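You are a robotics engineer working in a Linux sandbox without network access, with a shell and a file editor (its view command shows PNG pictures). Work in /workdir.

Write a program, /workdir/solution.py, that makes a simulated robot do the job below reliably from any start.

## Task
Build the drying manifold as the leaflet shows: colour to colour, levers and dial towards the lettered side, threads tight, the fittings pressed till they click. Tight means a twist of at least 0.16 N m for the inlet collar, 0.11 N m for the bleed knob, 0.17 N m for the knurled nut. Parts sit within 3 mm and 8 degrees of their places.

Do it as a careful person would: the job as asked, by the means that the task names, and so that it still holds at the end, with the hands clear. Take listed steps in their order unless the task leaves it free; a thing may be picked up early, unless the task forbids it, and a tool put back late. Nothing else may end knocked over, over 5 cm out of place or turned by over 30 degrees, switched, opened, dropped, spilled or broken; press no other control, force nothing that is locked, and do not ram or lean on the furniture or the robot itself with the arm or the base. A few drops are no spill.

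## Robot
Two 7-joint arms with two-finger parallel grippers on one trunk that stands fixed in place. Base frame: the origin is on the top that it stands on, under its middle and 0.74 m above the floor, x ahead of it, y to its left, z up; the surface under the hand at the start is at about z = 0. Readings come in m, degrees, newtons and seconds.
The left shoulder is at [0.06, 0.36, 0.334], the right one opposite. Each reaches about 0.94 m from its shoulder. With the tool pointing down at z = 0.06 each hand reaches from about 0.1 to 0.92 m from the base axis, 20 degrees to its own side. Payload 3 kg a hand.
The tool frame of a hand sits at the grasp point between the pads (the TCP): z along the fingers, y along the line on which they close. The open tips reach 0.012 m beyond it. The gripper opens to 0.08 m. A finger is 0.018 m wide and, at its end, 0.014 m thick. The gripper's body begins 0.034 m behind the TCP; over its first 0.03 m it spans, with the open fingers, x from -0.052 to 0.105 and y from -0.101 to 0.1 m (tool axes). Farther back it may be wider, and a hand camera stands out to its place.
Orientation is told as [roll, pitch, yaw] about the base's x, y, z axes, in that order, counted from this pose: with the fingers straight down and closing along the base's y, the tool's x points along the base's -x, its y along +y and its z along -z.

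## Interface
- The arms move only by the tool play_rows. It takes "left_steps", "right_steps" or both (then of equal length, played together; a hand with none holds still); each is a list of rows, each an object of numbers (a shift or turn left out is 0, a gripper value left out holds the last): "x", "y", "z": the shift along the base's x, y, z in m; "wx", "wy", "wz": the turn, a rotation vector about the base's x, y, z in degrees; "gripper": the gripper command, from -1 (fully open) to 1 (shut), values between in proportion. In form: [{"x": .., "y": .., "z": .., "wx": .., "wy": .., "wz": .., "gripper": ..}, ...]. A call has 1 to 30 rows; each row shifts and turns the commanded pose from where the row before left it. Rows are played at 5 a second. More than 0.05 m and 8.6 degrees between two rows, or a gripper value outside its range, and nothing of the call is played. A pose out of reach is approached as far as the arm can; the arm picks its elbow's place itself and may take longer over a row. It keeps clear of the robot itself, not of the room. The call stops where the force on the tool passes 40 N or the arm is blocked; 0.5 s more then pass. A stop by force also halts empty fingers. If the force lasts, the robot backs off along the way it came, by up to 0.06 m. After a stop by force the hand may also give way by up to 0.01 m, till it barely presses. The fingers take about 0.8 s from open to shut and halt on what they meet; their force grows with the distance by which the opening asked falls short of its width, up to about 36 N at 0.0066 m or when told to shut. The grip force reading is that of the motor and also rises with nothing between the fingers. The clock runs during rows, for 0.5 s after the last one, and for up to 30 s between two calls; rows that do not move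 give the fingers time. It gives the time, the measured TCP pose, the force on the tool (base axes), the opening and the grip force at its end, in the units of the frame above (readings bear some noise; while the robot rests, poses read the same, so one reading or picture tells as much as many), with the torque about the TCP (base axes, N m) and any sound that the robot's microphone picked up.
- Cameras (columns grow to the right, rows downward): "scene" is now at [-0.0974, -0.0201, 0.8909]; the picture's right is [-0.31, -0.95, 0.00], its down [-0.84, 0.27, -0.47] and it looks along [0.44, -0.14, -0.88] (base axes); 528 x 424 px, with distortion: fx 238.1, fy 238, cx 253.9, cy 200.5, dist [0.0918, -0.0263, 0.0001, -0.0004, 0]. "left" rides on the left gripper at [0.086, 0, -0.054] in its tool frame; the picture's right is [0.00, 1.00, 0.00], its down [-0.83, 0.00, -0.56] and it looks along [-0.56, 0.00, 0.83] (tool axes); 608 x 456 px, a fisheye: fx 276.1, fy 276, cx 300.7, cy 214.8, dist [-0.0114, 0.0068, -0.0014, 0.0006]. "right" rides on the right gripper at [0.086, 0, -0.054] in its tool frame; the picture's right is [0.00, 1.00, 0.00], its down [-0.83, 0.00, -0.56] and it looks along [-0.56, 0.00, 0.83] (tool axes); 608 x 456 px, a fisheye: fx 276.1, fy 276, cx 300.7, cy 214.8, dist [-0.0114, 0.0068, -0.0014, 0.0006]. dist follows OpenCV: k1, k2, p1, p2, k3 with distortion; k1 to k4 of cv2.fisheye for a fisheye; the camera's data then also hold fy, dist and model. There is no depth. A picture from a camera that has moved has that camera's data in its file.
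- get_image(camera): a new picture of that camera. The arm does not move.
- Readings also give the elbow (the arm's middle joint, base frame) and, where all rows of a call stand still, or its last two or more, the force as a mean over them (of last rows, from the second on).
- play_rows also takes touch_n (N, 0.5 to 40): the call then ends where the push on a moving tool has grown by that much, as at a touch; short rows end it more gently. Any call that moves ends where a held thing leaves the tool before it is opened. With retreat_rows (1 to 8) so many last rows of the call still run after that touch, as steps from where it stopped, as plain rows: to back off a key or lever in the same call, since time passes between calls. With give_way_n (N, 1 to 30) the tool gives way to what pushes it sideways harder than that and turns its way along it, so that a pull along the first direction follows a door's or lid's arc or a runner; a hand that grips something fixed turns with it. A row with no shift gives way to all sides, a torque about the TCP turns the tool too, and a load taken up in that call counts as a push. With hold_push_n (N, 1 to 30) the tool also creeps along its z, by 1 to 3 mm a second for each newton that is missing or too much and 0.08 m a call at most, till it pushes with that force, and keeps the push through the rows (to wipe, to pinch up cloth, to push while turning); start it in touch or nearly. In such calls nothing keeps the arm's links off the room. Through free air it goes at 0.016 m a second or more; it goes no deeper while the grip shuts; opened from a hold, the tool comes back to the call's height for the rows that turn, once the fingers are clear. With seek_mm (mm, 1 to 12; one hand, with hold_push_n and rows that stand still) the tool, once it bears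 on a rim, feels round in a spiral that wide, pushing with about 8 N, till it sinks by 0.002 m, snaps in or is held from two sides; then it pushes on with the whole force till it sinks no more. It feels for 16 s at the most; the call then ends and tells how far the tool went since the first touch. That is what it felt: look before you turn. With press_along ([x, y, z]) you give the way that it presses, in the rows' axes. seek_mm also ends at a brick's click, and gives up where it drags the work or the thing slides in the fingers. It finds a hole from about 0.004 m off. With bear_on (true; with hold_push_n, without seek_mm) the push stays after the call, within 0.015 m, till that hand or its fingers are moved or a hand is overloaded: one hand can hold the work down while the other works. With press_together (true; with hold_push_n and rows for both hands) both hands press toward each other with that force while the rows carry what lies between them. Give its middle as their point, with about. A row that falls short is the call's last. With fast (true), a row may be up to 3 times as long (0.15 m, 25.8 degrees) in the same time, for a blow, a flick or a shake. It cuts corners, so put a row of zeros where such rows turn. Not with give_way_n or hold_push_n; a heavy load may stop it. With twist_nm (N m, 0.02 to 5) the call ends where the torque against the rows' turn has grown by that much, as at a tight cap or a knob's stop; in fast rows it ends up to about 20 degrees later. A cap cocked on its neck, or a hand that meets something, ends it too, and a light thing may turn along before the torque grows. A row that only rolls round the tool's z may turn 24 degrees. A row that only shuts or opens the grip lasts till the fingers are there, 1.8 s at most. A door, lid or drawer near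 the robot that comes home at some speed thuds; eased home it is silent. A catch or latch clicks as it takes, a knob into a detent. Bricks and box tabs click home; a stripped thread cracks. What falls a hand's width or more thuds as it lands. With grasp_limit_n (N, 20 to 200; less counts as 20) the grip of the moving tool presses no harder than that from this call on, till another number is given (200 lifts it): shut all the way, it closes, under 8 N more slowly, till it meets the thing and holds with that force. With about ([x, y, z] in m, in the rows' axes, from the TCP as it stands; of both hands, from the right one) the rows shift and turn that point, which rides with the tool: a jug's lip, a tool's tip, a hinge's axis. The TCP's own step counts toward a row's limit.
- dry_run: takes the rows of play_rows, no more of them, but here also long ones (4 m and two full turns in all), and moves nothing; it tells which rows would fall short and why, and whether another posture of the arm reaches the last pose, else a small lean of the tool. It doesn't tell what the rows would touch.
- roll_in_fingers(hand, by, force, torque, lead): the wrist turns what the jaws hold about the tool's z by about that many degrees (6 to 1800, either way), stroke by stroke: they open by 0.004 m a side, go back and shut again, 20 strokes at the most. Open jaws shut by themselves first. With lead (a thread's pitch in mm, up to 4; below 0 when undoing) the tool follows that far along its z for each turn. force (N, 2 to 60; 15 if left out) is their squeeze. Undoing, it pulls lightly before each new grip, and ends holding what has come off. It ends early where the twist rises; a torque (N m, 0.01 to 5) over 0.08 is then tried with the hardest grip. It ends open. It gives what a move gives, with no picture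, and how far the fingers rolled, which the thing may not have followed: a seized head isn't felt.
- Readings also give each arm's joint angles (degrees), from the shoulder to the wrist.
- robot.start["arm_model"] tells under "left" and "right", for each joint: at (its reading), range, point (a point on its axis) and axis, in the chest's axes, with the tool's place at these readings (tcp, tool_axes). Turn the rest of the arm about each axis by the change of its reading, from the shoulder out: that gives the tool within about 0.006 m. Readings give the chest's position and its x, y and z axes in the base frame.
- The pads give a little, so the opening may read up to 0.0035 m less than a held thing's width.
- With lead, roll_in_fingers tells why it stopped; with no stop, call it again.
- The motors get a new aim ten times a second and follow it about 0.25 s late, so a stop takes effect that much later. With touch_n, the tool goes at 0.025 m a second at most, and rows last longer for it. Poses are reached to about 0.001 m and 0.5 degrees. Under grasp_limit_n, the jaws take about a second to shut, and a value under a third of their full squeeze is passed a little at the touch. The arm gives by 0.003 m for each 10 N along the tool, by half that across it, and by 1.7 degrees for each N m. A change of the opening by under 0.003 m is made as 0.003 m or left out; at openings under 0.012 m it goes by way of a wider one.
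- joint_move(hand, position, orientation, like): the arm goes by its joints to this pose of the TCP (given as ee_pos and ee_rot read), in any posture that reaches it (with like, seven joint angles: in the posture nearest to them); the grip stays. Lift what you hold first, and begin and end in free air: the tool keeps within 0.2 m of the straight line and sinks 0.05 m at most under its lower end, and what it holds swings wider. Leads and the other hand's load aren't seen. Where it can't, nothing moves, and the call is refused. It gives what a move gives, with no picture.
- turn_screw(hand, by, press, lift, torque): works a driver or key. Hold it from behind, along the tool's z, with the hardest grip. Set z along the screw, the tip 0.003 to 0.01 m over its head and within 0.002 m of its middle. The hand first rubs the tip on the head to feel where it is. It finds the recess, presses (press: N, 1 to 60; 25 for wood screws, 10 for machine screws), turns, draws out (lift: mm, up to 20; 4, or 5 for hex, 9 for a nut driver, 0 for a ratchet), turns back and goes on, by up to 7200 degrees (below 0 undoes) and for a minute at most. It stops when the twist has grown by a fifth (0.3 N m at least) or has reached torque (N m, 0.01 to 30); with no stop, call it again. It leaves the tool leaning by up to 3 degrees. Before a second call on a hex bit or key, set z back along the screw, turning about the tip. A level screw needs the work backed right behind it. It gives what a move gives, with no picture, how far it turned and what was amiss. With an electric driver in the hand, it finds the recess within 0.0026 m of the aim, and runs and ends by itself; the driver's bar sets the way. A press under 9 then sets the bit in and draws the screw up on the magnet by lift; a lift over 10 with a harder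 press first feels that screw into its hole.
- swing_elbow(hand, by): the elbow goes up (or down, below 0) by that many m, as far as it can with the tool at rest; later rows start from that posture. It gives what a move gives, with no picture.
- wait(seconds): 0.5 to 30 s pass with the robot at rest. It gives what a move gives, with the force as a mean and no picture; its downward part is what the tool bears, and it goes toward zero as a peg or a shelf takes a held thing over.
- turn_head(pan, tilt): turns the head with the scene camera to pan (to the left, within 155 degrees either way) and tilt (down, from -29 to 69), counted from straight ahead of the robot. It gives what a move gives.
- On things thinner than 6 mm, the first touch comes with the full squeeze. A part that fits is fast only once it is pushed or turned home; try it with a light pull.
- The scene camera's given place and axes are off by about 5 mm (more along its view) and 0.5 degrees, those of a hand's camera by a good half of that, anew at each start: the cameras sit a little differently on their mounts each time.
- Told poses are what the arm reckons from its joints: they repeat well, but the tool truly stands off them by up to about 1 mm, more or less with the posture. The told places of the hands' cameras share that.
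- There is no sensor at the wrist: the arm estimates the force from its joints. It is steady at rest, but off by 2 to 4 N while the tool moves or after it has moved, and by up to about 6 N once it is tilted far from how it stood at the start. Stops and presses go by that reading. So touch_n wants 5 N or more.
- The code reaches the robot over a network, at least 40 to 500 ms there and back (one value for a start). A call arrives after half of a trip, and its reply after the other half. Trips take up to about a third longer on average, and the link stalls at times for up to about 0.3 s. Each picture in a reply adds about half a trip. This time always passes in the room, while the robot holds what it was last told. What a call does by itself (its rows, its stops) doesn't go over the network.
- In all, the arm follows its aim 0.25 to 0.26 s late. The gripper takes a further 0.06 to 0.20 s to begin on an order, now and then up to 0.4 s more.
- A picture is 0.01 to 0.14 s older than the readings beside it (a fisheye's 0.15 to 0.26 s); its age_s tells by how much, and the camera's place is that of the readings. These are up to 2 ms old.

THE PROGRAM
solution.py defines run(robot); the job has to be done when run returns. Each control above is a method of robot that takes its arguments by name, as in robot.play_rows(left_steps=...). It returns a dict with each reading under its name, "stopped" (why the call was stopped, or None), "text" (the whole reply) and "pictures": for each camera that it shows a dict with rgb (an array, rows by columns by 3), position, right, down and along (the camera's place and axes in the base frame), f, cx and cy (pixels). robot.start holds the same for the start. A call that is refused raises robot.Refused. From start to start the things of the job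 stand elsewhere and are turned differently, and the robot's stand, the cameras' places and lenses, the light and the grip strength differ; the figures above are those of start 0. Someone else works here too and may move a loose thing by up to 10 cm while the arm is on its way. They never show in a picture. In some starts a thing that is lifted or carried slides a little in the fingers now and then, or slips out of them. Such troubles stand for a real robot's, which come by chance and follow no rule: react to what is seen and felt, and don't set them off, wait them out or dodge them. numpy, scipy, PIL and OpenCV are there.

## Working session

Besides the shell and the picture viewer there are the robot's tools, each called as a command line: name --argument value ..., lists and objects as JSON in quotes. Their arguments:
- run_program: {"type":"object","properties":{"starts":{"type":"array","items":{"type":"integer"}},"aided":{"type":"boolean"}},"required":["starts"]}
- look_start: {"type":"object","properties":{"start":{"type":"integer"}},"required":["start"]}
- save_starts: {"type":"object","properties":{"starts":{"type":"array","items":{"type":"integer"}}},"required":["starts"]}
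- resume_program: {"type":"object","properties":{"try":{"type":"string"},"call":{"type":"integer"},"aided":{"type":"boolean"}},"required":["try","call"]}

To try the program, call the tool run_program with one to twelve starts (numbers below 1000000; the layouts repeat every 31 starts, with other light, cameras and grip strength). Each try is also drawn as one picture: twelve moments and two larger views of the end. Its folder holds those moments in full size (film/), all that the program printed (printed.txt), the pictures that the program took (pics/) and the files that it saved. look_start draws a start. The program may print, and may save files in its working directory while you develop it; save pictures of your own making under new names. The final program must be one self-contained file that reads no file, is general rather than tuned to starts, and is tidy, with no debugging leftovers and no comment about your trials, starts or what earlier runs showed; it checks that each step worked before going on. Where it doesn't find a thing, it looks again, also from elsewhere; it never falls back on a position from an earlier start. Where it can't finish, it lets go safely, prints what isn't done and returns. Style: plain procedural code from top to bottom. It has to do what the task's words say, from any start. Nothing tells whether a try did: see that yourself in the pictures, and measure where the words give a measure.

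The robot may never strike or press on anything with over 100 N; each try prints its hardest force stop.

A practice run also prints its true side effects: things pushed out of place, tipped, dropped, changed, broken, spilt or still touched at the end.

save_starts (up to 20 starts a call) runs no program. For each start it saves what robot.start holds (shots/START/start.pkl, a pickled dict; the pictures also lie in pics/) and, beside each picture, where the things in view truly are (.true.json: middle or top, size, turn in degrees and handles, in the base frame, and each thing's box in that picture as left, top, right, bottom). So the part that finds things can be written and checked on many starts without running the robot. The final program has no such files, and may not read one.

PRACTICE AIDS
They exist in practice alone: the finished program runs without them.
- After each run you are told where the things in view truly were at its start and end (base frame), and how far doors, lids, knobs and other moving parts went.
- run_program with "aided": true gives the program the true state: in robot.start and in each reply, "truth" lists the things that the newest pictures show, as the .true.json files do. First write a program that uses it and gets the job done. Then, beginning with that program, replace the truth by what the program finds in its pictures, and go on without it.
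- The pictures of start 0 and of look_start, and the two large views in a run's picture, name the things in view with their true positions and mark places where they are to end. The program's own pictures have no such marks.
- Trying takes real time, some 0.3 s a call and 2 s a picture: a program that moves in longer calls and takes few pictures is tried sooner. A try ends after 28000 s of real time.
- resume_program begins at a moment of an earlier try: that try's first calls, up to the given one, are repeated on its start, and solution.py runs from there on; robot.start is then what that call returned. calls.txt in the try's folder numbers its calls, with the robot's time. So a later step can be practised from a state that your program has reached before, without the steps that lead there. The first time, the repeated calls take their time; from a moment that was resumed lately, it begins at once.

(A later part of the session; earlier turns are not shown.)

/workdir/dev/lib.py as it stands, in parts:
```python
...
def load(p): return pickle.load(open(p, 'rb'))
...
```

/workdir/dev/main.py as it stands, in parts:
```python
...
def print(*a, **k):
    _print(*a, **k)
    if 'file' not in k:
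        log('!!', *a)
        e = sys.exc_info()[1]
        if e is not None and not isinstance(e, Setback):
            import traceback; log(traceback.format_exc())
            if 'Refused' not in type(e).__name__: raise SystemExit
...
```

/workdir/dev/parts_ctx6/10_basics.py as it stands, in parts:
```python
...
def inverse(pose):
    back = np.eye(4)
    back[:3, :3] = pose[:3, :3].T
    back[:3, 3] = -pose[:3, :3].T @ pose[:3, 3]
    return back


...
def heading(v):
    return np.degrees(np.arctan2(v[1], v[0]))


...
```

```bash
cd /workdir; cat dev/parts/35_bench.py dev/parts/40_parts.py; cat dev/hooks.py dev/lib.py
```

```text
# ---------------------------------------------------------------- the block, the board and what stands round them

def level_grid(middle, half_x, half_y, cell):
    xs, ys = np.arange(-half_x, half_x, cell), np.arange(-half_y, half_y, cell)
    return middle + np.stack(np.broadcast_arrays(xs[:, None], ys[None], 0), axis=-1)


def sight_kit(view):
    """The rough poses of the block and the board in the head's picture, or None."""
    table = level_grid(np.array([0.42, 0, BLOCK_TOP]), 0.3, 0.65, 4 * MM)
    cameras['scene']['gains'] = balance([view], table[::5, ::5].reshape(-1, 3), np.array([135, 135, 128]))
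    develop(view)
    orange = cv2.GaussianBlur(np.float32(sample(painted(view, 'orange'), project(view, table))), (0, 0), 14)
    middle = table.reshape(-1, 3)[orange.argmax()]
    score, block = search(BLOCK_FACE, [shift(middle) @ turn(UP, yaw) for yaw in range(0, 360, 4)],
                          [view], [], 0.06, 5 * MM)[0]
    if score < 0.35:
        return None
    block = refine(BLOCK_FACE, block, [view], [], (0.01, 0.01, 1e-6, 1e-3, 1e-3, 4), (3, 2, 2))
    beneath = shift([block[0, 3], block[1, 3], BOARD_TOP])
    board = search(BOARD, [beneath @ turn(UP, yaw) for yaw in range(-40, 41, 2)], [view],
                   placed(BLOCK_BODY, block), 0.12, 5 * MM)[0][1]
    return block, refine(BOARD, board, [view], placed(BLOCK_BODY, block), (0.01, 0.01, 1e-6, 1e-3, 1e-3, 2), (3, 2, 2))


def calibrate(hand, views, block):
    """Finds the hand camera's colour cast and true mount from its views of the block; gives the block's pose."""
    lens = cameras[hand]
    wood = apply(block, [(x, y, BOARD_TOP - BLOCK_TOP) for x in (-0.11, -0.095, 0.095, 0.11)
                         for y in np.arange(-0.3, 0.3, 0.01)])
    lens['gains'] = balance(views, wood, np.array([170, 144, 104]))
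    for view in views:
        develop(view)
    block = search(BLOCK_FACE, [block @ turn(UP, yaw) for yaw in (-3, -1.5, 0, 1.5, 3)], views, [], 0.024, 3 * MM)[0][1]
    give, drift = np.array([5 * MM] * 3 + [0.6] * 3 + [0.01, 0.01, 0.7 * MM, 0.1, 0.1, 3, 1]), np.zeros(13)

    def mounted(unknowns):
        return [dict(view, pose=view['told'] @ nudge(unknowns)) for view in views]

    def residual(unknowns):
        return np.concatenate([misfit(view, block @ nudge(unknowns[6:]), each) + unknowns[12] * each[3]
                               for view, each in zip(mounted(unknowns), found)])

    for reach in (9, 7, 5, 3, 2.5, 2.5):
        found = [edges(BLOCK_FACE, block @ nudge(drift[6:]), view, [], reach) for view in mounted(drift)]
        drift = drift + solve(lambda step: residual(drift + step), give, drift)
    lens['mount'] = drift[:6]
    for view in views:
        develop(view)
    return block @ nudge(drift[6:])


def fixtures():
    """Everything that stands on the table, but for the parts."""
    return (placed(BOARD + LEAFLET, world['board']) + placed(BLOCK, world['block']) + world['cloths']
            + [each for hand in HANDS for each in placed(ARM_FOOT, shift(arms[hand]['points'][0] * (1, 1, 0)))])


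def near(pieces, point, distance):
    return [each for each in pieces if (each['normals'] @ point + each['offsets']).max() < distance]


def heights(pieces, points):
    """The height of the topmost piece over each point; 0 where there is only the table."""
    top = np.zeros(points.shape[:-1])
    for each in pieces:
        low, high = each['corners'].min(axis=0), each['corners'].max(axis=0)
        over = (points[..., 0] >= low[0]) & (points[..., 0] <= high[0]) & (points[..., 1] >= low[1]) & (points[..., 1] <= high[1])
        rise = each['normals'][:, 2:] + 1e-9
        level = -(each['normals'][:, :2] @ points[over][:, :2].T + each['offsets'][:, None]) / rise
        upper = np.where(rise > 0, level, 9).min(axis=0)
        top[over] = np.maximum(top[over], upper * (upper > np.where(rise < 0, level, -9).max(axis=0)))
    return top


def gathered(views, image_of, points, screens=()):
    """What each view shows at these points, NaN where it doesn't show them."""
    flat = points.reshape(-1, 3)
    layers = []
    for view in views:
        values = np.float32(sample(image_of(view), project(view, points)))
        values[~in_sight(view, flat, screens).reshape(points.shape[:-1])] = np.nan
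        layers.append(values)
    return np.ma.masked_invalid(layers)


def find_cloths(pair):
    """Convex pieces round the large coloured things beside the board, from two views taken side by side."""
    grid = level_grid(pair[0]['pose'][:3, 3] * (1, 1, 0), 0.26, 0.2, 4 * MM)
    levels, unlike = np.arange(0, 0.11, 3 * MM), []
    for level in levels:
        one, two = gathered(pair, lambda view: view['detail'], grid + UP * level).filled(0)
        alike, first, second = (cv2.GaussianBlur(product, (0, 0), 3) for product in (one * two, one * one, two * two))
        unlike.append(1 - alike / np.sqrt(first * second + 1e-10))
    grid[..., 2] = levels[cv2.medianBlur(np.uint8(np.argmin(unlike, axis=0)), 7)]
    colour = gathered(pair, lambda view: painted(view, 'coloured'), grid)
    rich = (colour.filled(0).min(axis=0) > 128) & (heights(fixtures(), grid) == 0)
    count, labels = cv2.connectedComponents(cv2.morphologyEx(np.uint8(rich), cv2.MORPH_OPEN, np.ones((9, 9))))
    grid[..., 2] *= cv2.erode(np.uint8(~colour.mask.any(axis=0)), np.ones((11, 11)))
    tops = [grid[labels == label] + UP * MM for label in range(1, count)]
    return [piece(np.vstack([top, top * (1, 1, 0)]) / MM, None) for top in tops]


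# ---------------------------------------------------------------- finding the parts

def family(kind):
    return kind.split()[-1]


def postures(kind):
    """The ways in which a part can rest on a level surface, as rotations."""
    standing = {'valve': range(0, 360, 45), 'gauge': range(0, 180, 15), 'eye': range(0, 180, 10)}.get(family(kind), [0])
    ways = [turn(UP, yaw) for yaw in standing]
    if kind not in ('eye', 'gauge', 'filter'):
        ways += [turn(UP, yaw) @ turn(AHEAD, 180) for yaw in standing]
    rolls = (68, -68) if family(kind) == 'valve' else (0,)
    return ways + [turn(UP, yaw) @ turn(SIDEWAYS, 90) @ turn(UP, roll) for yaw in range(0, 360, 15) for roll in rolls]


def resting(shape, rotation, point):
    """The pose of a shape that is turned like this and rests on a level surface at point."""
    middle = apply(rotation, middle_of(shape))
    return shift(point - np.r_[middle[:2], apply(rotation, corners_of(shape))[:, 2].min()]) @ rotation


def body(part):
    return placed(SHAPES[part['kind']], part['pose'])


def centre(part):
    return apply(part['pose'], middle_of(SHAPES[part['kind']]))


def surroundings(*but):
    return fixtures() + [each for part in world['parts'] if part['pose'] is not None
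                         and not any(part is other for other in but) for each in body(part)]


def views_of(point, views, screens, count):
    """The nearest views that show the space round a point."""
    ring = point + np.array([(0, 0, 0), (0.012, 0, 0), (-0.012, 0, 0), (0, 0.012, 0), (0, -0.012, 0)])
    showing = [view for view in views if in_sight(view, ring, screens).sum() >= 3]
    return sorted(showing, key=lambda view: length(view['pose'][:3, 3] - point))[:count]


def salience(view, paint):
    """A map of where a part of this paint may be.

    Bare metal shows as a grey patch on something else, or as edges of several directions close together."""
    patches = painted(view, paint) / np.float32(255)
    if paint != 'steel':
        return patches
    dx, dy = (cv2.Sobel(view['tones'], cv2.CV_32F, *order) / 8 for order in ((1, 0), (0, 1)))
    damping = ((dx * dx + dy * dy).sum(axis=2) + 0.05 ** 2) * 255 / (cv2.dilate(painted(view, paint), np.ones((3, 3))) + 1.0)
    xx, xy, yy = (cv2.GaussianBlur((a * b).sum(axis=2) / damping, (0, 0), 7) for a, b in ((dx, dx), (dx, dy), (dy, dy)))
    alone = cv2.GaussianBlur(patches, (0, 0), 5) - 1.5 * cv2.GaussianBlur(patches, (0, 0), 24)
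    return np.maximum(2 * (xx + yy - np.hypot(xx - yy, 2 * xy)), alone)


def supports():
    return placed(BOARD, world['board']) + placed(BLOCK_BODY, world['block'])


def find_spots(views, paints, middle, half_x, half_y):
    """For each paint the points, a little above the surface, where a part of it may be."""
    grid = level_grid(middle, half_x, half_y, 3 * MM)
    solid = surroundings()
    ground = heights(solid, grid)
    grid[..., 2] = ground + 0.008
    free = ground <= heights(supports(), grid) + MM
    weights = [in_sight(view, grid.reshape(-1, 3), solid).reshape(free.shape) / length(grid - view['pose'][:3, 3]) ** 5
               for view in views]
    spots = {}
    for paint in paints:
        fused = sum(weight * sample(salience(view, paint), project(view, grid)) for view, weight in zip(views, weights))
        fused = cv2.GaussianBlur(np.float32(free * fused / (sum(weights) + 10)), (0, 0), 2.2)
        spots[paint] = grid[(fused >= cv2.dilate(fused, np.ones((11, 11)))) & (fused > 0.28)]
    return spots


def on_rack(level):
    return BOARD_TOP + MM < level < BLOCK_TOP - 0.01


def groundings(shape, pose):
    """The pose raised or lowered onto each surface that lies under the shape's middle; a stem may stand in a rack."""
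    under = level_grid(apply(pose, shape[0]['corners'].mean(axis=0)), 3 * MM, 3 * MM, 5.9 * MM)
    grounds = set(heights(supports(), under).round(3).ravel())
    if on_rack(max(grounds)) and pose[2, 2] > 0.9 and pose[2, 3] < max(grounds) - 4 * MM:
        grounds = [RACK_FLOOR]
    return [raised(pose, ground - apply(pose, corners_of(shape))[:, 2].min()) for ground in grounds]


def settle(shape, pose, views, screens):
    """Refines a resting part's pose; it may lean only where it lies over a step."""
    pose = refine(shape, pose, views, screens, (5 * MM, 5 * MM, 1e-6, 1e-3, 1e-3, 10), (6, 4))
    inner = apply(pose, 0.9 * corners_of(shape) + 0.1 * middle_of(shape))
    if len(views) > 1 and np.ptp(heights(supports(), inner)) > MM:
        return refine(shape, pose, views, screens, (5 * MM, 5 * MM, 3 * MM, 10, 10, 10), (5, 5, 4, 3, 2))
    return refine(shape, pose, views, screens, (5 * MM, 5 * MM, 1e-6, 1e-3, 1e-3, 10), (3, 2))


def belief(kind, pose, views, screens):
    """A find's likeness, less where it lies on the block or where the fingers have closed on nothing."""
    middle = apply(pose, middle_of(SHAPES[kind]))
    odd = heights(supports(), middle[None])[0] > BLOCK_TOP - MM or any(length(middle - miss) < 0.01 for miss in world['misses'])
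    return likeness(SHAPES[kind], pose, views, screens)[0] - 0.15 * odd


def best_at(kind, spot, views, screens):
    """The likeliest pose of a part of this kind near a spot, with its likeness."""
    shape = SHAPES[kind]
    ground = heights(supports(), spot[None])[0]
    poses = [resting(shape, way, np.r_[spot[:2], ground]) for way in postures(kind)]
    if on_rack(ground):
        poses += [resting(shape, way, np.r_[spot[:2], RACK_FLOOR]) for way in postures(kind) if way[2, 2] > 0.9]
    found = search(shape, poses, views[:1], screens, 3 * MM * (4 + int(size_of(shape) / 0.014)), 3 * MM)
    poses = [pose for _, pose in found[:5]] + [pose for _, pose in found[5:] if abs(pose[2, 2]) > 0.9][:3]
    if kind == 'gauge':
        poses += [pose @ turn(UP, 180) for pose in poses]
    found = search(shape, [each for pose in poses for each in groundings(shape, pose)], views[:3], screens, 9 * MM, 3 * MM)
    poses = [settle(shape, pose, views, screens) for score, pose in found[:3] if score > max(0.3, 0.8 * found[0][0])]
    return max([(belief(kind, pose, views, screens), pose) for pose in poses], key=lambda result: result[0], default=(0, None))


def paint_of(kind):
    return {'filter': 'black', 'eye': 'black', 'nut': 'steel', 'knob': 'steel', 'gauge': 'steel'}.get(kind, SHAPES[kind][0]['paint'])


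def overlaps(kind, pose):
    """Whether a part at this pose would lie inside something else than the board."""
    solid = surroundings()[len(BOARD):]
    return any(near(solid, each['corners'].mean(axis=0), -MM) for each in placed(SHAPES[kind], pose))


def find_parts(views, middle, half_x, half_y):
    """Gives a pose to each part without one that the views show in this area."""
    for metal in (False, True):
        kinds = sorted({part['kind'] for part in world['parts'] if part['pose'] is None
                        and (paint_of(part['kind']) == 'steel') == metal})
        finds = []
        for paint, spots in find_spots(views, set(map(paint_of, kinds)), middle, half_x, half_y).items():
            for spot in spots:
                screens = near(surroundings(), spot, 0.07)
                showing = views_of(spot + UP * 0.01, views, screens, 4)
                finds += [(*best_at(kind, spot, showing, screens), kind) for kind in kinds
                          if showing and paint_of(kind) == paint]
        for score, pose, kind in sorted(finds, key=lambda find: -find[0]):
            part = next((part for part in world['parts'] if part['kind'] == kind and part['pose'] is None), None)
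            if part and score > LIKE_ENOUGH and not overlaps(kind, pose):
                part.update(pose=pose, score=score)
def resumed(ck):
    for part in world['parts'][ck['i']:]:
        persist(part['kind'], mount, part)
import glob, pickle, sys, os, re, time
for _f in sorted(glob.glob('/workdir/dev/parts/*.py')):
    exec(compile(open(_f).read(), _f, 'exec'))
def surveys():
    out = {}
    for f in sorted(glob.glob('/workdir/runs/*/survey.pkl')):
        if '/010_' in f: continue
        out[int(re.search(r'start(\d+)', f).group(1))] = f
    return dict(sorted(out.items()))
def load(p): return pickle.load(open(p, 'rb'))
def save(p, im): cv2.imwrite(p, np.ascontiguousarray(im[..., ::-1]) if im.ndim == 3 else im)
def tile(ims, cols):
    h = max(i.shape[0] for i in ims); w = max(i.shape[1] for i in ims)
    out = np.zeros((h * ((len(ims) + cols - 1) // cols), w * cols, 3), np.uint8)
    for k, i in enumerate(ims):
        out[(k // cols) * h:(k // cols) * h + i.shape[0], (k % cols) * w:(k % cols) * w + i.shape[1]] = i if i.ndim == 3 else i[..., None]
    return out
def crop(view, centre, half, zoom, image=None):
    c = project(view, np.array(centre, float))
    M = np.array([[zoom, 0, (half - c[0]) * zoom], [0, zoom, (half - c[1]) * zoom]])
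    return cv2.warpAffine(view['rgb'] if image is None else image, M, (int(2 * half * zoom),) * 2, flags=cv2.INTER_CUBIC), M
def label(im, text):
    cv2.putText(im, text, (2, 11), 0, 0.4, (0, 0, 0), 3); cv2.putText(im, text, (2, 11), 0, 0.4, (255, 255, 0), 1); return im
def draw(im, M, view, shape, pose, colour=(0, 255, 0), screens=()):
    _, px, n, p, _ = marks(shape, pose, view, screens, size_of(shape) / 25)
    for q in px @ M[:, :2].T + M[:, 2]: cv2.circle(im, tuple(np.int32(q * 16)), 10, colour, -1, cv2.LINE_AA, 4)
    return im
def fresh(d):
    for c in cameras.values(): c['mount'] = np.zeros(6); c['gains'] = np.ones(3, np.float32)
    world.update(cloths=[], parts=[], misses=[])
    for v in d['views']:
        if 'hand' not in v: v['hand'] = placed(hand_shape(v['opening'])[:3], v['tool']) if v['camera'] in HANDS else []
        develop(v)
    state['reading'] = d['start']; read_arms(d['start'])
np.set_printoptions(suppress=True, linewidth=200, precision=2)
def cached(k):
    d = load(surveys()[k]); fresh(d); c = load(f'/workdir/dev/cache/{k}.pkl')
    cameras.update(c['cameras']); world.update(block=c['block'], board=c['board'])
    for v in d['views']: develop(v)
    return d
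KINDS = ['filter', 'collar', 'eye', 'nut', 'nut', 'knob', 'gauge', 'stopper', 'stopper'] + [c + ' valve' for c in COLOURS] + [c + ' tail' for c in COLOURS]
NAMES = {'filter': 'pleated filter', 'collar': 'inlet collar', 'eye': 'hanging eye', 'nut': 'knurled nut', 'knob': 'bleed knob', 'gauge': 'pressure gauge', 'stopper': 'blanking stopper'}
def true_of(part, truth):
    n = NAMES.get(part['kind'], part['kind'].replace('tail', 'hose tail'))
    ts = [t for t in truth if t['name'] == n]
    if not ts: return None
    return ts[0] if part['pose'] is None else min(ts, key=lambda t: np.linalg.norm(centre(part) - t['centre']))
```

```bash
cd /workdir; ls runs | tail -25; for s in 0 1 4 5 10; do echo "=== $s"; python dev/lg.py 021_start$s | grep -E '^!!|^==|survey' | awk '{print}' | cut -c1-110 | head -60; done
```

```text
018_start0
018_start10
018_start11
018_start12
018_start14
018_start2
018_start3
018_start5
018_start8
018_start9
019_start14
020_start3
021_start0
021_start1
021_start10
021_start2
021_start3
021_start4
021_start5
021_start7
021_start8
021_start9
022_start3
022_start8
022_start9
=== 0
survey [] t 79 real 292
== free 8 stopper call 46 t 128 real 321
== free 12 green valve call 70 t 178 real 366
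== free 12 green valve call 100 t 239 real 417
== mount 0 filter call 108 t 260 real 430
== mount 1 collar call 136 t 314 real 475
== mount 2 eye call 194 t 449 real 639
== mount 3 nut call 220 t 493 real 682
== free 3 nut call 226 t 504 real 691
== mount 4 nut call 354 t 771 real 1001
== free 4 nut call 362 t 784 real 1010
!! nut: the fingers did not close on it
== mount 4 nut call 421 t 923 real 1103
!! nut: the fingers did not close on it
== mount 4 nut call 442 t 972 real 1133
!! nut: the fingers did not close on it
== mount 4 nut call 481 t 1067 real 1195
!! nut: it cannot be looked at
survey [nut 0.52] t 1373 real 1447
== mount 4 nut call 603 t 1373 real 1447
!! nut: it cannot be looked at
== mount 4 nut call 607 t 1400 real 1456
== free 4 nut call 610 t 1407 real 1462
!! nut: no hand can get at it
== mount 4 nut call 614 t 1420 real 1469
== free 4 nut call 617 t 1427 real 1475
!! nut: no hand can get at it
== mount 5 knob call 617 t 1427 real 1476
== free 5 knob call 625 t 1443 real 1486
== mount 6 gauge call 756 t 1757 real 1755
== free 6 gauge call 762 t 1767 real 1760
== free 6 gauge call 789 t 1827 real 1818
!! gauge: the fingers met something
== mount 6 gauge call 803 t 1869 real 1836
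== free 6 gauge call 810 t 1885 real 1845
== mount 7 stopper call 888 t 2014 real 1939
== free 7 stopper call 894 t 2023 real 1945
== mount 8 stopper call 977 t 2196 real 2060
== mount 9 red valve call 1018 t 2265 real 2111
== mount 10 blue valve call 1066 t 2379 real 2206
== mount 11 yellow valve call 1097 t 2442 real 2278
== free 11 yellow valve call 1105 t 2462 real 2289
== mount 12 green valve call 1167 t 2591 real 2381
== mount 13 red tail call 1211 t 2676 real 2451
== free 13 red tail call 1217 t 2684 real 2456
== mount 14 blue tail call 1279 t 2814 real 2536
== free 14 blue tail call 1285 t 2824 real 2540
== mount 15 yellow tail call 1343 t 2925 real 2602
== free 15 yellow tail call 1350 t 2940 real 2610
== mount 16 green tail call 1408 t 3046 real 2687
== free 16 green tail call 1416 t 3062 real 2695
!! Not done: nut
== end call 1480 t 3187 real 2784
=== 1
survey [gauge 0.50] t 73 real 272
== free 8 stopper call 46 t 120 real 301
== free 8 stopper call 77 t 176 real 345
== free 13 red tail call 102 t 229 real 395
== free 13 red tail call 132 t 280 real 438
== mount 0 filter call 152 t 319 real 471
== mount 1 collar call 178 t 358 real 505
== mount 2 eye call 233 t 473 real 647
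== mount 3 nut call 261 t 522 real 693
== mount 4 nut call 359 t 712 real 929
== mount 5 knob call 459 t 902 real 1176
== mount 6 gauge call 530 t 1057 real 1349
== mount 7 stopper call 556 t 1097 real 1384
== free 7 stopper call 562 t 1106 real 1390
!! stopper: it has not clicked
== mount 7 stopper call 630 t 1236 real 1489
== mount 8 stopper call 657 t 1282 real 1531
== mount 9 red valve call 703 t 1386 real 1610
== free 9 red valve call 709 t 1393 real 1617
== mount 10 blue valve call 770 t 1510 real 1707
== mount 11 yellow valve call 800 t 1570 real 1761
== free 11 yellow valve call 807 t 1585 real 1768
== mount 12 green valve call 866 t 1684 real 1837
== free 12 green valve call 873 t 1697 real 1846
!! green valve: it is no longer there
== mount 12 green valve call 881 t 1718 real 1856
== free 12 green valve call 888 t 1733 real 1864
!! green valve: the fingers met something
== mount 12 green valve call 902 t 1771 real 1882
== free 12 green valve call 909 t 1786 real 1891
!! green valve: the fingers met something
== mount 12 green valve call 920 t 1814 real 1905
== free 12 green valve call 927 t 1829 real 1913
!! green valve: the fingers met something
survey [] t 1933 real 1994
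== mount 12 green valve call 975 t 1933 real 1994
== free 12 green valve call 983 t 1969 real 2006
!! green valve: no hand can get at it
== mount 12 green valve call 989 t 1988 real 2015
== free 12 green valve call 996 t 2003 real 2024
!! green valve: no hand can get at it
== mount 12 green valve call 1002 t 2022 real 2032
== free 12 green valve call 1009 t 2036 real 2040
!! green valve: no hand can get at it
== mount 13 red tail call 1009 t 2036 real 2041
== free 13 red tail call 1018 t 2061 real 2052
== mount 14 blue tail call 1088 t 2211 real 2150
== free 14 blue tail call 1095 t 2226 real 2158
== mount 15 yellow tail call 1162 t 2363 real 2255
== mount 16 green tail call 1206 t 2443 real 2321
!! green tail: it has not clicked
== mount 16 green tail call 1243 t 2513 real 2373
!! green tail: not found
== mount 16 green tail call 1379 t 2852 real 2588
!! green tail: not found
== mount 16 green tail call 1509 t 3177 real 2806
!! green tail: not found
survey [red tail 0.53] t 3573 real 3107
== mount 16 green tail call 1673 t 3573 real 3107
!! green tail: not found
=== 4
survey [nut 0.33, nut 0.33, gauge 0.44, stopper 0.49, red valve 0.42, green valve 0.33, green tail 0.00] t 73 
== free 10 blue valve call 152 t 393 real 546
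!! blue valve: it is no longer there
== free 10 blue valve call 176 t 455 real 591
== free 10 blue valve call 189 t 484 real 613
!! blue valve: no hand can get at it
== free 10 blue valve call 253 t 658 real 742
== free 10 blue valve call 288 t 745 real 800
!! blue valve: no hand can get at it
== free 10 blue valve call 298 t 771 real 819
!! blue valve: no hand can get at it
survey [nut 0.50, nut 0.51, gauge 0.44, stopper 0.49, red valve 0.42, green valve 0.39, green tail 0.35] t 854
== free 10 blue valve call 343 t 877 real 900
== free 10 blue valve call 376 t 949 real 943
== mount 0 filter call 410 t 1028 real 989
!! filter: it is no longer there
== mount 0 filter call 424 t 1054 real 1002
== mount 1 collar call 450 t 1099 real 1038
== mount 2 eye call 501 t 1208 real 1155
!! eye: not found
== mount 2 eye call 624 t 1537 real 1408
!! eye: not found
== mount 2 eye call 782 t 1960 real 1718
!! eye: not found
== mount 2 eye call 887 t 2240 real 1909
!! eye: not found
survey [eye 0.48, nut 0.50, nut 0.51, gauge 0.44, stopper 0.49, red valve 0.42] t 2648 real 2235
== mount 2 eye call 1052 t 2648 real 2235
== free 2 eye call 1059 t 2694 real 2254
!! eye: no hand can get at it
== mount 2 eye call 1063 t 2709 real 2264
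!! eye: not found
== mount 2 eye call 1158 t 2968 real 2446
!! eye: it cannot be looked at
== mount 3 nut call 1180 t 3021 real 2482
== free 3 nut call 1189 t 3047 real 2494
== mount 4 nut call 1309 t 3279 real 2695
== free 4 nut call 1334 t 3328 real 2726
== mount 5 knob call 1477 t 3627 real 2997
== free 5 knob call 1483 t 3637 real 3005
!! knob: it is not tight
== mount 5 knob call 1563 t 3814 real 3131
== mount 6 gauge call 1616 t 3936 real 3238
== mount 7 stopper call 1685 t 4091 real 3373
== free 7 stopper call 1691 t 4100 real 3379
== end call 1711 t 4144 real 3400
=== 5
survey [green valve 0.50] t 71 real 303
== free 13 red tail call 43 t 108 real 322
== mount 0 filter call 60 t 139 real 348
== mount 1 collar call 89 t 196 real 397
== mount 2 eye call 141 t 303 real 517
== mount 3 nut call 168 t 344 real 558
== mount 4 nut call 275 t 549 real 821
== mount 5 knob call 395 t 798 real 1115
== free 5 knob call 401 t 807 real 1122
== mount 6 gauge call 499 t 1024 real 1350
== free 6 gauge call 506 t 1039 real 1359
== mount 7 stopper call 571 t 1166 real 1463
== free 7 stopper call 579 t 1187 real 1475
== mount 8 stopper call 639 t 1300 real 1565
== free 8 stopper call 645 t 1308 real 1570
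!! stopper: it is no longer there
== mount 8 stopper call 653 t 1326 real 1580
== free 8 stopper call 659 t 1335 real 1587
!! stopper: the fingers met something
== mount 8 stopper call 671 t 1366 real 1606
== free 8 stopper call 677 t 1375 real 1612
!! stopper: the fingers met something
== mount 8 stopper call 688 t 1399 real 1628
== free 8 stopper call 694 t 1408 real 1634
!! stopper: the fingers met something
survey [green valve 0.50] t 1504 real 1708
== mount 8 stopper call 741 t 1504 real 1708
== free 8 stopper call 747 t 1529 real 1718
!! stopper: no hand can get at it
== mount 8 stopper call 751 t 1541 real 1723
== free 8 stopper call 757 t 1550 real 1729
!! stopper: no hand can get at it
== mount 8 stopper call 762 t 1563 real 1735
== free 8 stopper call 768 t 1572 real 1740
!! stopper: no hand can get at it
== mount 9 red valve call 768 t 1572 real 1741
== free 9 red valve call 776 t 1596 real 1751
== mount 10 blue valve call 840 t 1729 real 1835
== free 10 blue valve call 847 t 1743 real 1843
== free 10 blue valve call 872 t 1784 real 1868
== mount 11 yellow valve call 934 t 1900 real 1946
== mount 12 green valve call 976 t 1964 real 1993
== mount 13 red tail call 1005 t 2014 real 2032
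== free 13 red tail call 1012 t 2027 real 2039
== mount 14 blue tail call 1077 t 2150 real 2122
== free 14 blue tail call 1083 t 2158 real 2128
!! blue tail: it is no longer there
== mount 14 blue tail call 1120 t 2245 real 2175
== mount 15 yellow tail call 1182 t 2361 real 2262
== free 15 yellow tail call 1188 t 2369 real 2268
== mount 16 green tail call 1246 t 2461 real 2360
!! Not done: stopper
== end call 1293 t 2555 real 2427
=== 10
survey [red valve 0.49] t 83 real 265
== free 6 gauge call 43 t 121 real 305
== free 6 gauge call 72 t 183 real 355
== free 7 stopper call 100 t 243 real 408
== free 12 green valve call 115 t 289 real 440
== free 12 green valve call 139 t 339 real 483
== mount 0 filter call 157 t 386 real 516
== mount 1 collar call 185 t 445 real 562
== mount 2 eye call 243 t 585 real 737
== mount 3 nut call 270 t 634 real 779
== mount 4 nut call 373 t 861 real 1042
== free 4 nut call 379 t 874 real 1052
== mount 5 knob call 504 t 1145 real 1385
!! knob: it is not tight
== mount 5 knob call 592 t 1363 real 1594
== mount 6 gauge call 630 t 1450 real 1681
== mount 7 stopper call 672 t 1534 real 1745
== free 7 stopper call 679 t 1550 real 1752
== mount 8 stopper call 742 t 1684 real 1829
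== free 8 stopper call 749 t 1701 real 1838
!! stopper: it has not clicked
== mount 8 stopper call 820 t 1856 real 1936
== mount 9 red valve call 846 t 1902 real 1971
!! red valve: it has not clicked
== mount 9 red valve call 882 t 1987 real 2032
== free 9 red valve call 1036 t 2408 real 2339
!! red valve: it is no longer there
== mount 9 red valve call 1045 t 2430 real 2349
!! red valve: not found
== mount 9 red valve call 1135 t 2663 real 2507
== free 9 red valve call 1285 t 3064 real 2761
!! red valve: the fingers did not close on it
survey [red valve 0.34] t 3177 real 2913
== mount 9 red valve call 1333 t 3177 real 2913
!! red valve: not found
== mount 9 red valve call 1449 t 3500 real 3129
== end call 1591 t 3860 real 3411
```

```bash
cd /workdir; python dev/lg.py 021_start4 -b | head -50 | cut -c1-220; ls runs/021_start4 | head -20; ls runs/021_start4/pics | head -40
```

```text
 block [404. -180.2] 0.1 [([0.405, -0.18, 0.04], -90.0)]
survey [nut 0.33, nut 0.33, gauge 0.44, stopper 0.49, red valve 0.42, green valve 0.33, green tail 0.00] t 73 real 288
 confirm nut pic19 n2 0.33 nopose true [[0.174, -0.113, 0.013], [0.189, -0.241, 0.019]]
 #80 joint_move r hand: right, position: [0.33, -0.68, 0.33], orientation: [0, 0, -30], like: [-20.0, -25.0, -28.0, 142.0, -13.0, 61.0, -9.0] p[329.8 -680.1 330.] f[-1.7, 0.4, 0.1] w80.0
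 confirm nut pic36 n2 0.50 at [184.4 -239.7 9.7] tilt 0 err [-4.6 1.3 -9.3] tt 0
 confirm nut pic38 n2 0.33 nopose true [[0.174, -0.113, 0.013], [0.189, -0.241, 0.019]]
 confirm nut pic43 n2 0.40 nopose true [[0.174, -0.113, 0.013], [0.189, -0.241, 0.019]]
 confirm nut pic57 n2 0.51 at [257.4 -211.1 12.4] tilt 90 err [68.4 29.9 -6.6] tt 0
 confirm blue valve pic59 n2 0.60 at [495.4 -56.2 17.5] tilt 90 err [0.4 -0.2 0.5] tt 90
== free 10 blue valve call 152 t 393 real 546
 #154 joint_move r hand: right, position: [0.33, -0.68, 0.33], orientation: [0, 0, -30], like: [-20.0, -25.0, -28.0, 142.0, -13.0, 61.0, -9.0] p[330.5 -679.9 330.1] f[-0.1, 0.9, 0.4] w80.0
 confirm green valve pic61 n2 0.40 at [497.7 4.8 28.3] tilt 77 err [0.7 -13.2 11.3] tt 90
 take green valve left any w33 o47 cost 3.9 lean 0
!! blue valve: it is no longer there
 confirm blue valve pic64 n2 0.59 at [495.5 -56.2 17.5] tilt 90 err [0.5 -0.2 0.5] tt 90
== free 10 blue valve call 176 t 455 real 591
 push blue valve right [489.3 -99.2 24.9] step [4.5 16.9 0.] lean 20
 confirm blue valve pic66 n2 0.64 at [498.6 -43.6 17.2] tilt 90 err [0.6 -0.6 0.2] tt 90
== free 10 blue valve call 189 t 484 real 613
 confirm green valve pic68 n2 0.40 nopose true [[0.497, 0.018, 0.017]]
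 confirm green valve pic85 n2 0.39 at [496. 3.9 25.6] tilt 77 err [-1. -14.1 8.6] tt 90
!! blue valve: no hand can get at it
 #245 joint_move l hand: left, position: [0.33, 0.68, 0.33], orientation: [0, 0, 30], like: [-20.0, -25.0, -28.0, 142.0, -13.0, 61.0, -9.0] p[330. 680.3 329.8] f[-2.0, 0.1, -0.3] w80.0
 confirm blue valve pic87 n2 0.62 at [498.5 -43.7 17.2] tilt 90 err [0.5 -0.7 0.2] tt 90
== free 10 blue valve call 253 t 658 real 742
 #255 joint_move r hand: right, position: [0.33, -0.68, 0.33], orientation: [0, 0, -30], like: [-20.0, -25.0, -28.0, 142.0, -13.0, 61.0, -9.0] p[330.3 -680. 330.1] f[-0.6, 0.0, 1.6] w80.0
 confirm filter pic89 n2 0.61 at [440.9 9.7 26.1] tilt 1 err [-0.1 -0.3 -3.9] tt 0
 take filter left top w36 o50 cost 0.1 lean 1
 taken pic90 w35.0
 put down filter w35.0
 #278 l row 2: touch p[215.4 -0.3 44.3] f[-0.9, -0.3, 2.3] w35.0
 release rise -27.1
 confirm blue valve pic92 n2 0.65 at [498.5 -43.5 17.2] tilt 90 err [0.5 -0.5 0.2] tt 90
== free 10 blue valve call 288 t 745 real 800
!! blue valve: no hand can get at it
 confirm blue valve pic94 n2 0.63 at [498.6 -43.6 17.2] tilt 90 err [0.6 -0.6 0.2] tt 90
== free 10 blue valve call 298 t 771 real 819
!! blue valve: no hand can get at it
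 #303 joint_move r hand: right, position: [0.33, -0.68, 0.33], orientation: [0, 0, -30], like: [-20.0, -25.0, -28.0, 142.0, -13.0, 61.0, -9.0] p[330. -679.9 330.] f[0.4, 0.7, -1.4] w80.0
 block [405.1 -180.] 0.1 [([0.405, -0.18, 0.04], -90.0)]
survey [nut 0.50, nut 0.51, gauge 0.44, stopper 0.49, red valve 0.42, green valve 0.39, green tail 0.35] t 854 real 889
 confirm blue valve pic113 n2 0.71 at [498.4 -42.8 17.5] tilt 90 err [0.4 0.2 0.5] tt 90
== free 10 blue valve call 343 t 877 real 900
 confirm green valve pic115 n2 0.79 at [496.9 17.8 17.5] tilt 90 err [-0.1 -0.2 0.5] tt 90
 take green valve left foot w12 o21 cost 3.9 lean 15
 taken pic116 w10.5
 put down green valve w10.5
 #366 l row 2: touch p[256.9 65.1 29.5] f[-0.7, -0.5, 1.1] w10.5
 release rise -14.9
 #370 joint_move l hand: left, position: [0.33, 0.68, 0.33], orientation: [0, 0, 30], like: [-20.0, -25.0, -28.0, 142.0, -13.0, 61.0, -9.0] p[330.5 680.2 329.9] f[0.0, -0.5, 0.9] w20.5
calls.txt
ck_1052.pkl
ck_1059.pkl
ck_1063.pkl
ck_1158.pkl
ck_1180.pkl
ck_1189.pkl
ck_1309.pkl
ck_1334.pkl
ck_1477.pkl
ck_1483.pkl
ck_152.pkl
ck_1563.pkl
ck_1616.pkl
ck_1685.pkl
ck_1691.pkl
ck_176.pkl
ck_189.pkl
ck_253.pkl
ck_288.pkl
000_left.json
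000_left.png
000_right.json
000_right.png
000_scene.json
000_scene.png
004_scene.json
004_scene.png
007_left.json
007_left.png
009_left.json
009_left.png
012_left.json
012_left.png
014_left.json
014_left.png
016_left.json
016_left.png
019_left.json
019_left.png
022_left.json
022_left.png
025_left.json
025_left.png
029_right.json
029_right.png
032_right.json
032_right.png
034_right.json
034_right.png
037_right.json
037_right.png
039_right.json
039_right.png
042_right.json
042_right.png
044_right.json
044_right.png
047_right.json
047_right.png
```

```bash
cd /workdir; cat > /tmp/t.py <<'E'
import cv2,glob,numpy as np
fs=sorted(glob.glob('/workdir/runs/021_start4/pics/*.png'))[3:21]
ims=[cv2.resize(cv2.imread(f),(400,300),interpolation=cv2.INTER_AREA) for f in fs]
ims=ims[:1]+ims[3:9]+ims[11:17]
while len(ims)%4: ims.append(ims[0]*0)
cv2.imwrite('/tmp/a.png',np.vstack([np.hstack(ims[i:i+4]) for i in range(0,len(ims),4)]))
E
python /tmp/t.py
```

```text
(no output)
```

View /tmp/a.png

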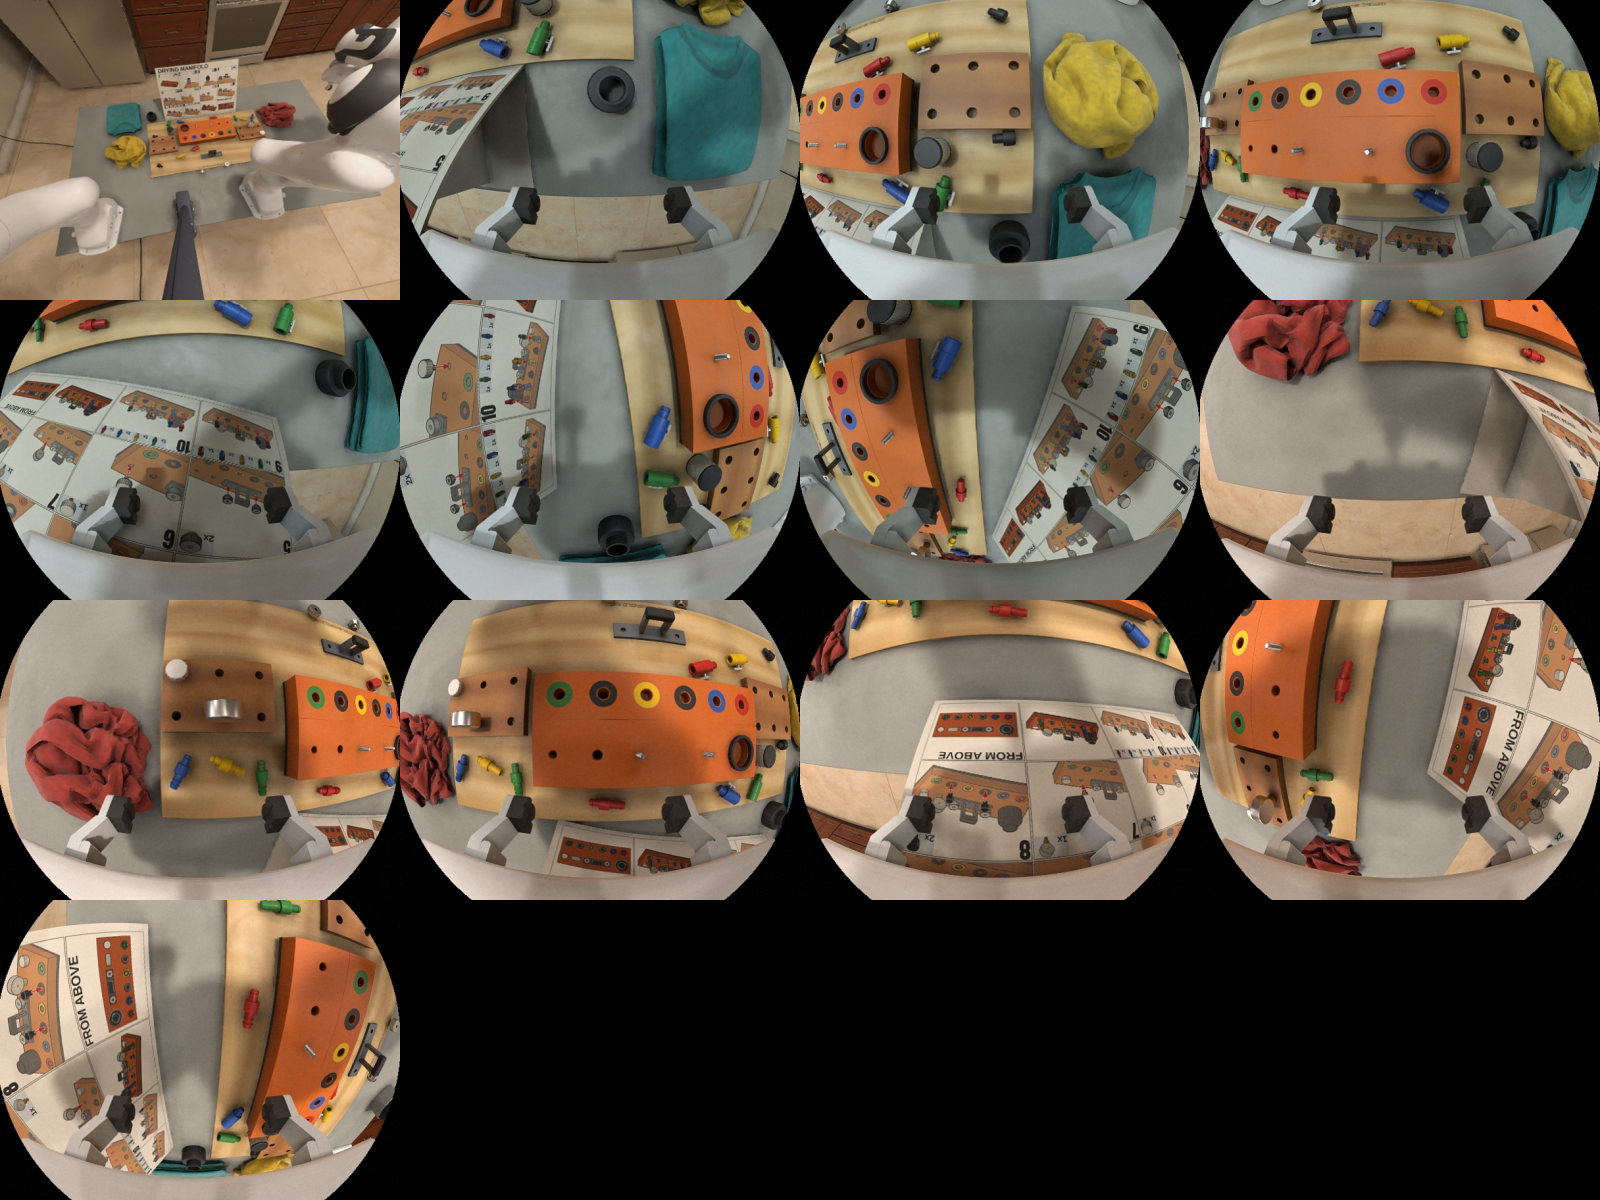

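```bash
cd /workdir; export OMP_NUM_THREADS=1 OPENBLAS_NUM_THREADS=1; cat > /tmp/t.py <<'E'
exec(open('/workdir/dev/lib.py').read())
import json
for s in (0,1,2,3,4,5,7,8,9,10):
    fs=sorted(glob.glob(f'/workdir/runs/021_start{s}/ck_*.pkl'),key=lambda f:int(f.split('_')[-1][:-4]))
    w=load(fs[0])['world']
    print(s,w['board'][:2,3]*1000,heading(w['board'][:3,0]).round(1),w['block'][:2,3]*1000,heading(w['block'][:3,0]).round(1), (inverse(w['block'])@w['board'])[:2,3]*1000)
print(open('/workdir/runs/021_start4/pics/004_scene.json').read()[:700])
E
python /tmp/t.py; ls shots | tr '\n' ' '; ls shots/4 shots/4/pics
```

```text
0 [ 358.45 -180.58] -0.0 [ 404.89 -179.93] -0.1 [-46.46  -0.73]
1 [358.22  19.38] -0.0 [404.97  20.14] -0.1 [-46.77  -0.85]
2 [ 358.39 -180.63] -0.0 [ 405.11 -180.24] -0.1 [-46.74  -0.43]
3 [ 358.11 -181.01] -0.1 [ 404.75 -180.44] -0.2 [-46.65  -0.69]
4 [ 500.8  -181.71] 0.7 [ 404.02 -180.24] 0.1 [96.74 -1.64]
5 [ 358.91 -180.71] 0.1 [ 405.55 -180.06] 0.1 [-46.67  -0.56]
7 [ 358.29 -181.04] -0.0 [ 404.93 -179.91] -0.1 [-46.65  -1.23]
8 [ 358.02 -180.8 ] -0.0 [ 404.51 -180.01] -0.1 [-46.49  -0.87]
9 [ 358.59 -179.84] -0.1 [ 405.2  -179.76] -0.1 [-46.6   -0.14]
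10 [ 358.11 -181.06] -0.0 [ 404.66 -180.17] -0.2 [-46.56  -0.98]
{"position": [-0.0954, -0.0114, 0.8908], "right": [-0.1741, -0.9847, 0.0], "down": [-0.872, 0.1542, -0.4647], "along": [0.4576, -0.0809, -0.8855], "f": 236.8, "cx": 253.9, "cy": 200.5, "fy": 236.6, "dist": [0.0918, -0.0263, 0.0001, -0.0004, 0], "model": "radial", "age_s": 0.046}
0 1 10 11 12 13 14 15 16 17 18 19 2 20 21 22 23 24 25 26 27 28 29 3 30 4 5 6 7 8 9 shots/4:
pics
start.pkl

shots/4/pics:
000_left.json
000_left.png
000_left.true.json
000_right.json
000_right.png
000_right.true.json
000_scene.json
000_scene.png
000_scene.true.json
```

View /workdir/runs/021_start4/pics/004_scene.png

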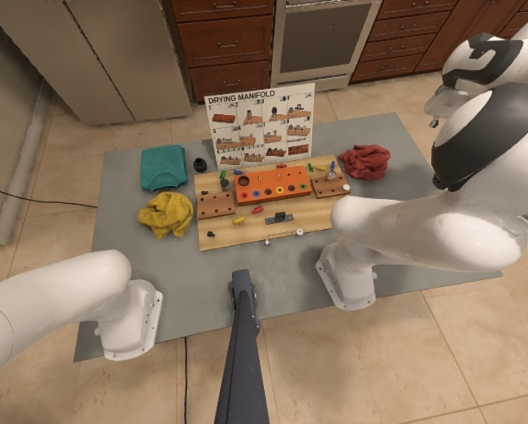

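```bash
cd /workdir; export OMP_NUM_THREADS=1 OPENBLAS_NUM_THREADS=1; cat > /tmp/t.py <<'E'
exec(open('/workdir/dev/lib.py').read())
import json
for k in range(31):
    t=json.load(open(f'/workdir/shots/{k}/pics/000_scene.true.json'))
    t=t if isinstance(t,list) else t.get('things',t)
    if k==17: print([ (x['name'],x.get('centre'),x.get('yaw')) for x in t]); print(t[0])
for k in (17,19,20,22,25,27,28,29,6,13):
    c=load(f'/workdir/dev/cache/{k}.pkl')
    print(k,c['board'][:2,3]*1000,heading(c['board'][:3,0]).round(1),c['block'][:2,3]*1000,heading(c['block'][:3,0]).round(1))
E
python /tmp/t.py; ls runs/*/pics/*scene.png | grep -v 000_ | wc -l
```

```text
[('manifold block', [0.373, -0.173, 0.04], 92.0), ('pleated filter', [0.493, -0.005, 0.03], -8.0), ('hanging eye', [0.251, -0.46, 0.037], -135.0), ('inlet collar', [0.473, 0.105, 0.034], -90.0), ('knurled nut', [0.246, -0.13, 0.019], -104.0), ('knurled nut', [0.136, -0.118, 0.01], -126.0), ('bleed knob', [0.467, -0.373, 0.022], -36.0), ('pressure gauge', [0.481, -0.468, 0.018], 142.0), ('blanking stopper', [0.26, 0.094, 0.019], 136.0), ('blanking stopper', [0.546, 0.11, 0.01], -14.0), ('red valve', [0.256, -0.229, 0.017], -169.0), ('blue valve', [0.544, 0.068, 0.01], 175.0), ('yellow valve', [0.266, -0.079, 0.017], -7.0), ('green valve', [0.389, 0.006, 0.036], -90.0), ('red hose tail', [0.422, -0.461, 0.017], -169.0), ('blue hose tail', [0.465, -0.268, 0.017], 121.0)]
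{'name': 'manifold block', 'centre': [0.373, -0.173, 0.04], 'size': [0.3, 0.128, 0.061], 'yaw': 92.0, 'tilt': 0, 'foot_top_z': [0.009, 0.07], 'box': [195, 166, 273, 221]}
17 [ 358.08 -179.99] 0.0 [ 372.39 -173.31] -178.3
19 [358.08  19.45] -0.0 [404.44  19.47] -0.0
20 [ 357.92 -180.75] -0.1 [ 404.45 -179.44] -0.1
22 [ 358.42 -180.99] -0.0 [ 404.48 -181.01] -0.0
25 [ 358.91 -180.31] 0.1 [ 405.4  -179.74] 0.0
27 [ 359.08 -180.14] 0.1 [ 403.94 -179.99] 0.0
28 [ 358.01 -281.04] 0.0 [ 404.45 -279.1 ] 0.1
29 [ 357.72 -180.63] -0.0 [ 389.6  -177.65] -2.7
6 [ 358.18 -280.04] 0.0 [ 405.17 -279.98] 0.0
13 [ 358.42 -279.85] 0.0 [ 405.25 -280.44] 0.0
63
```

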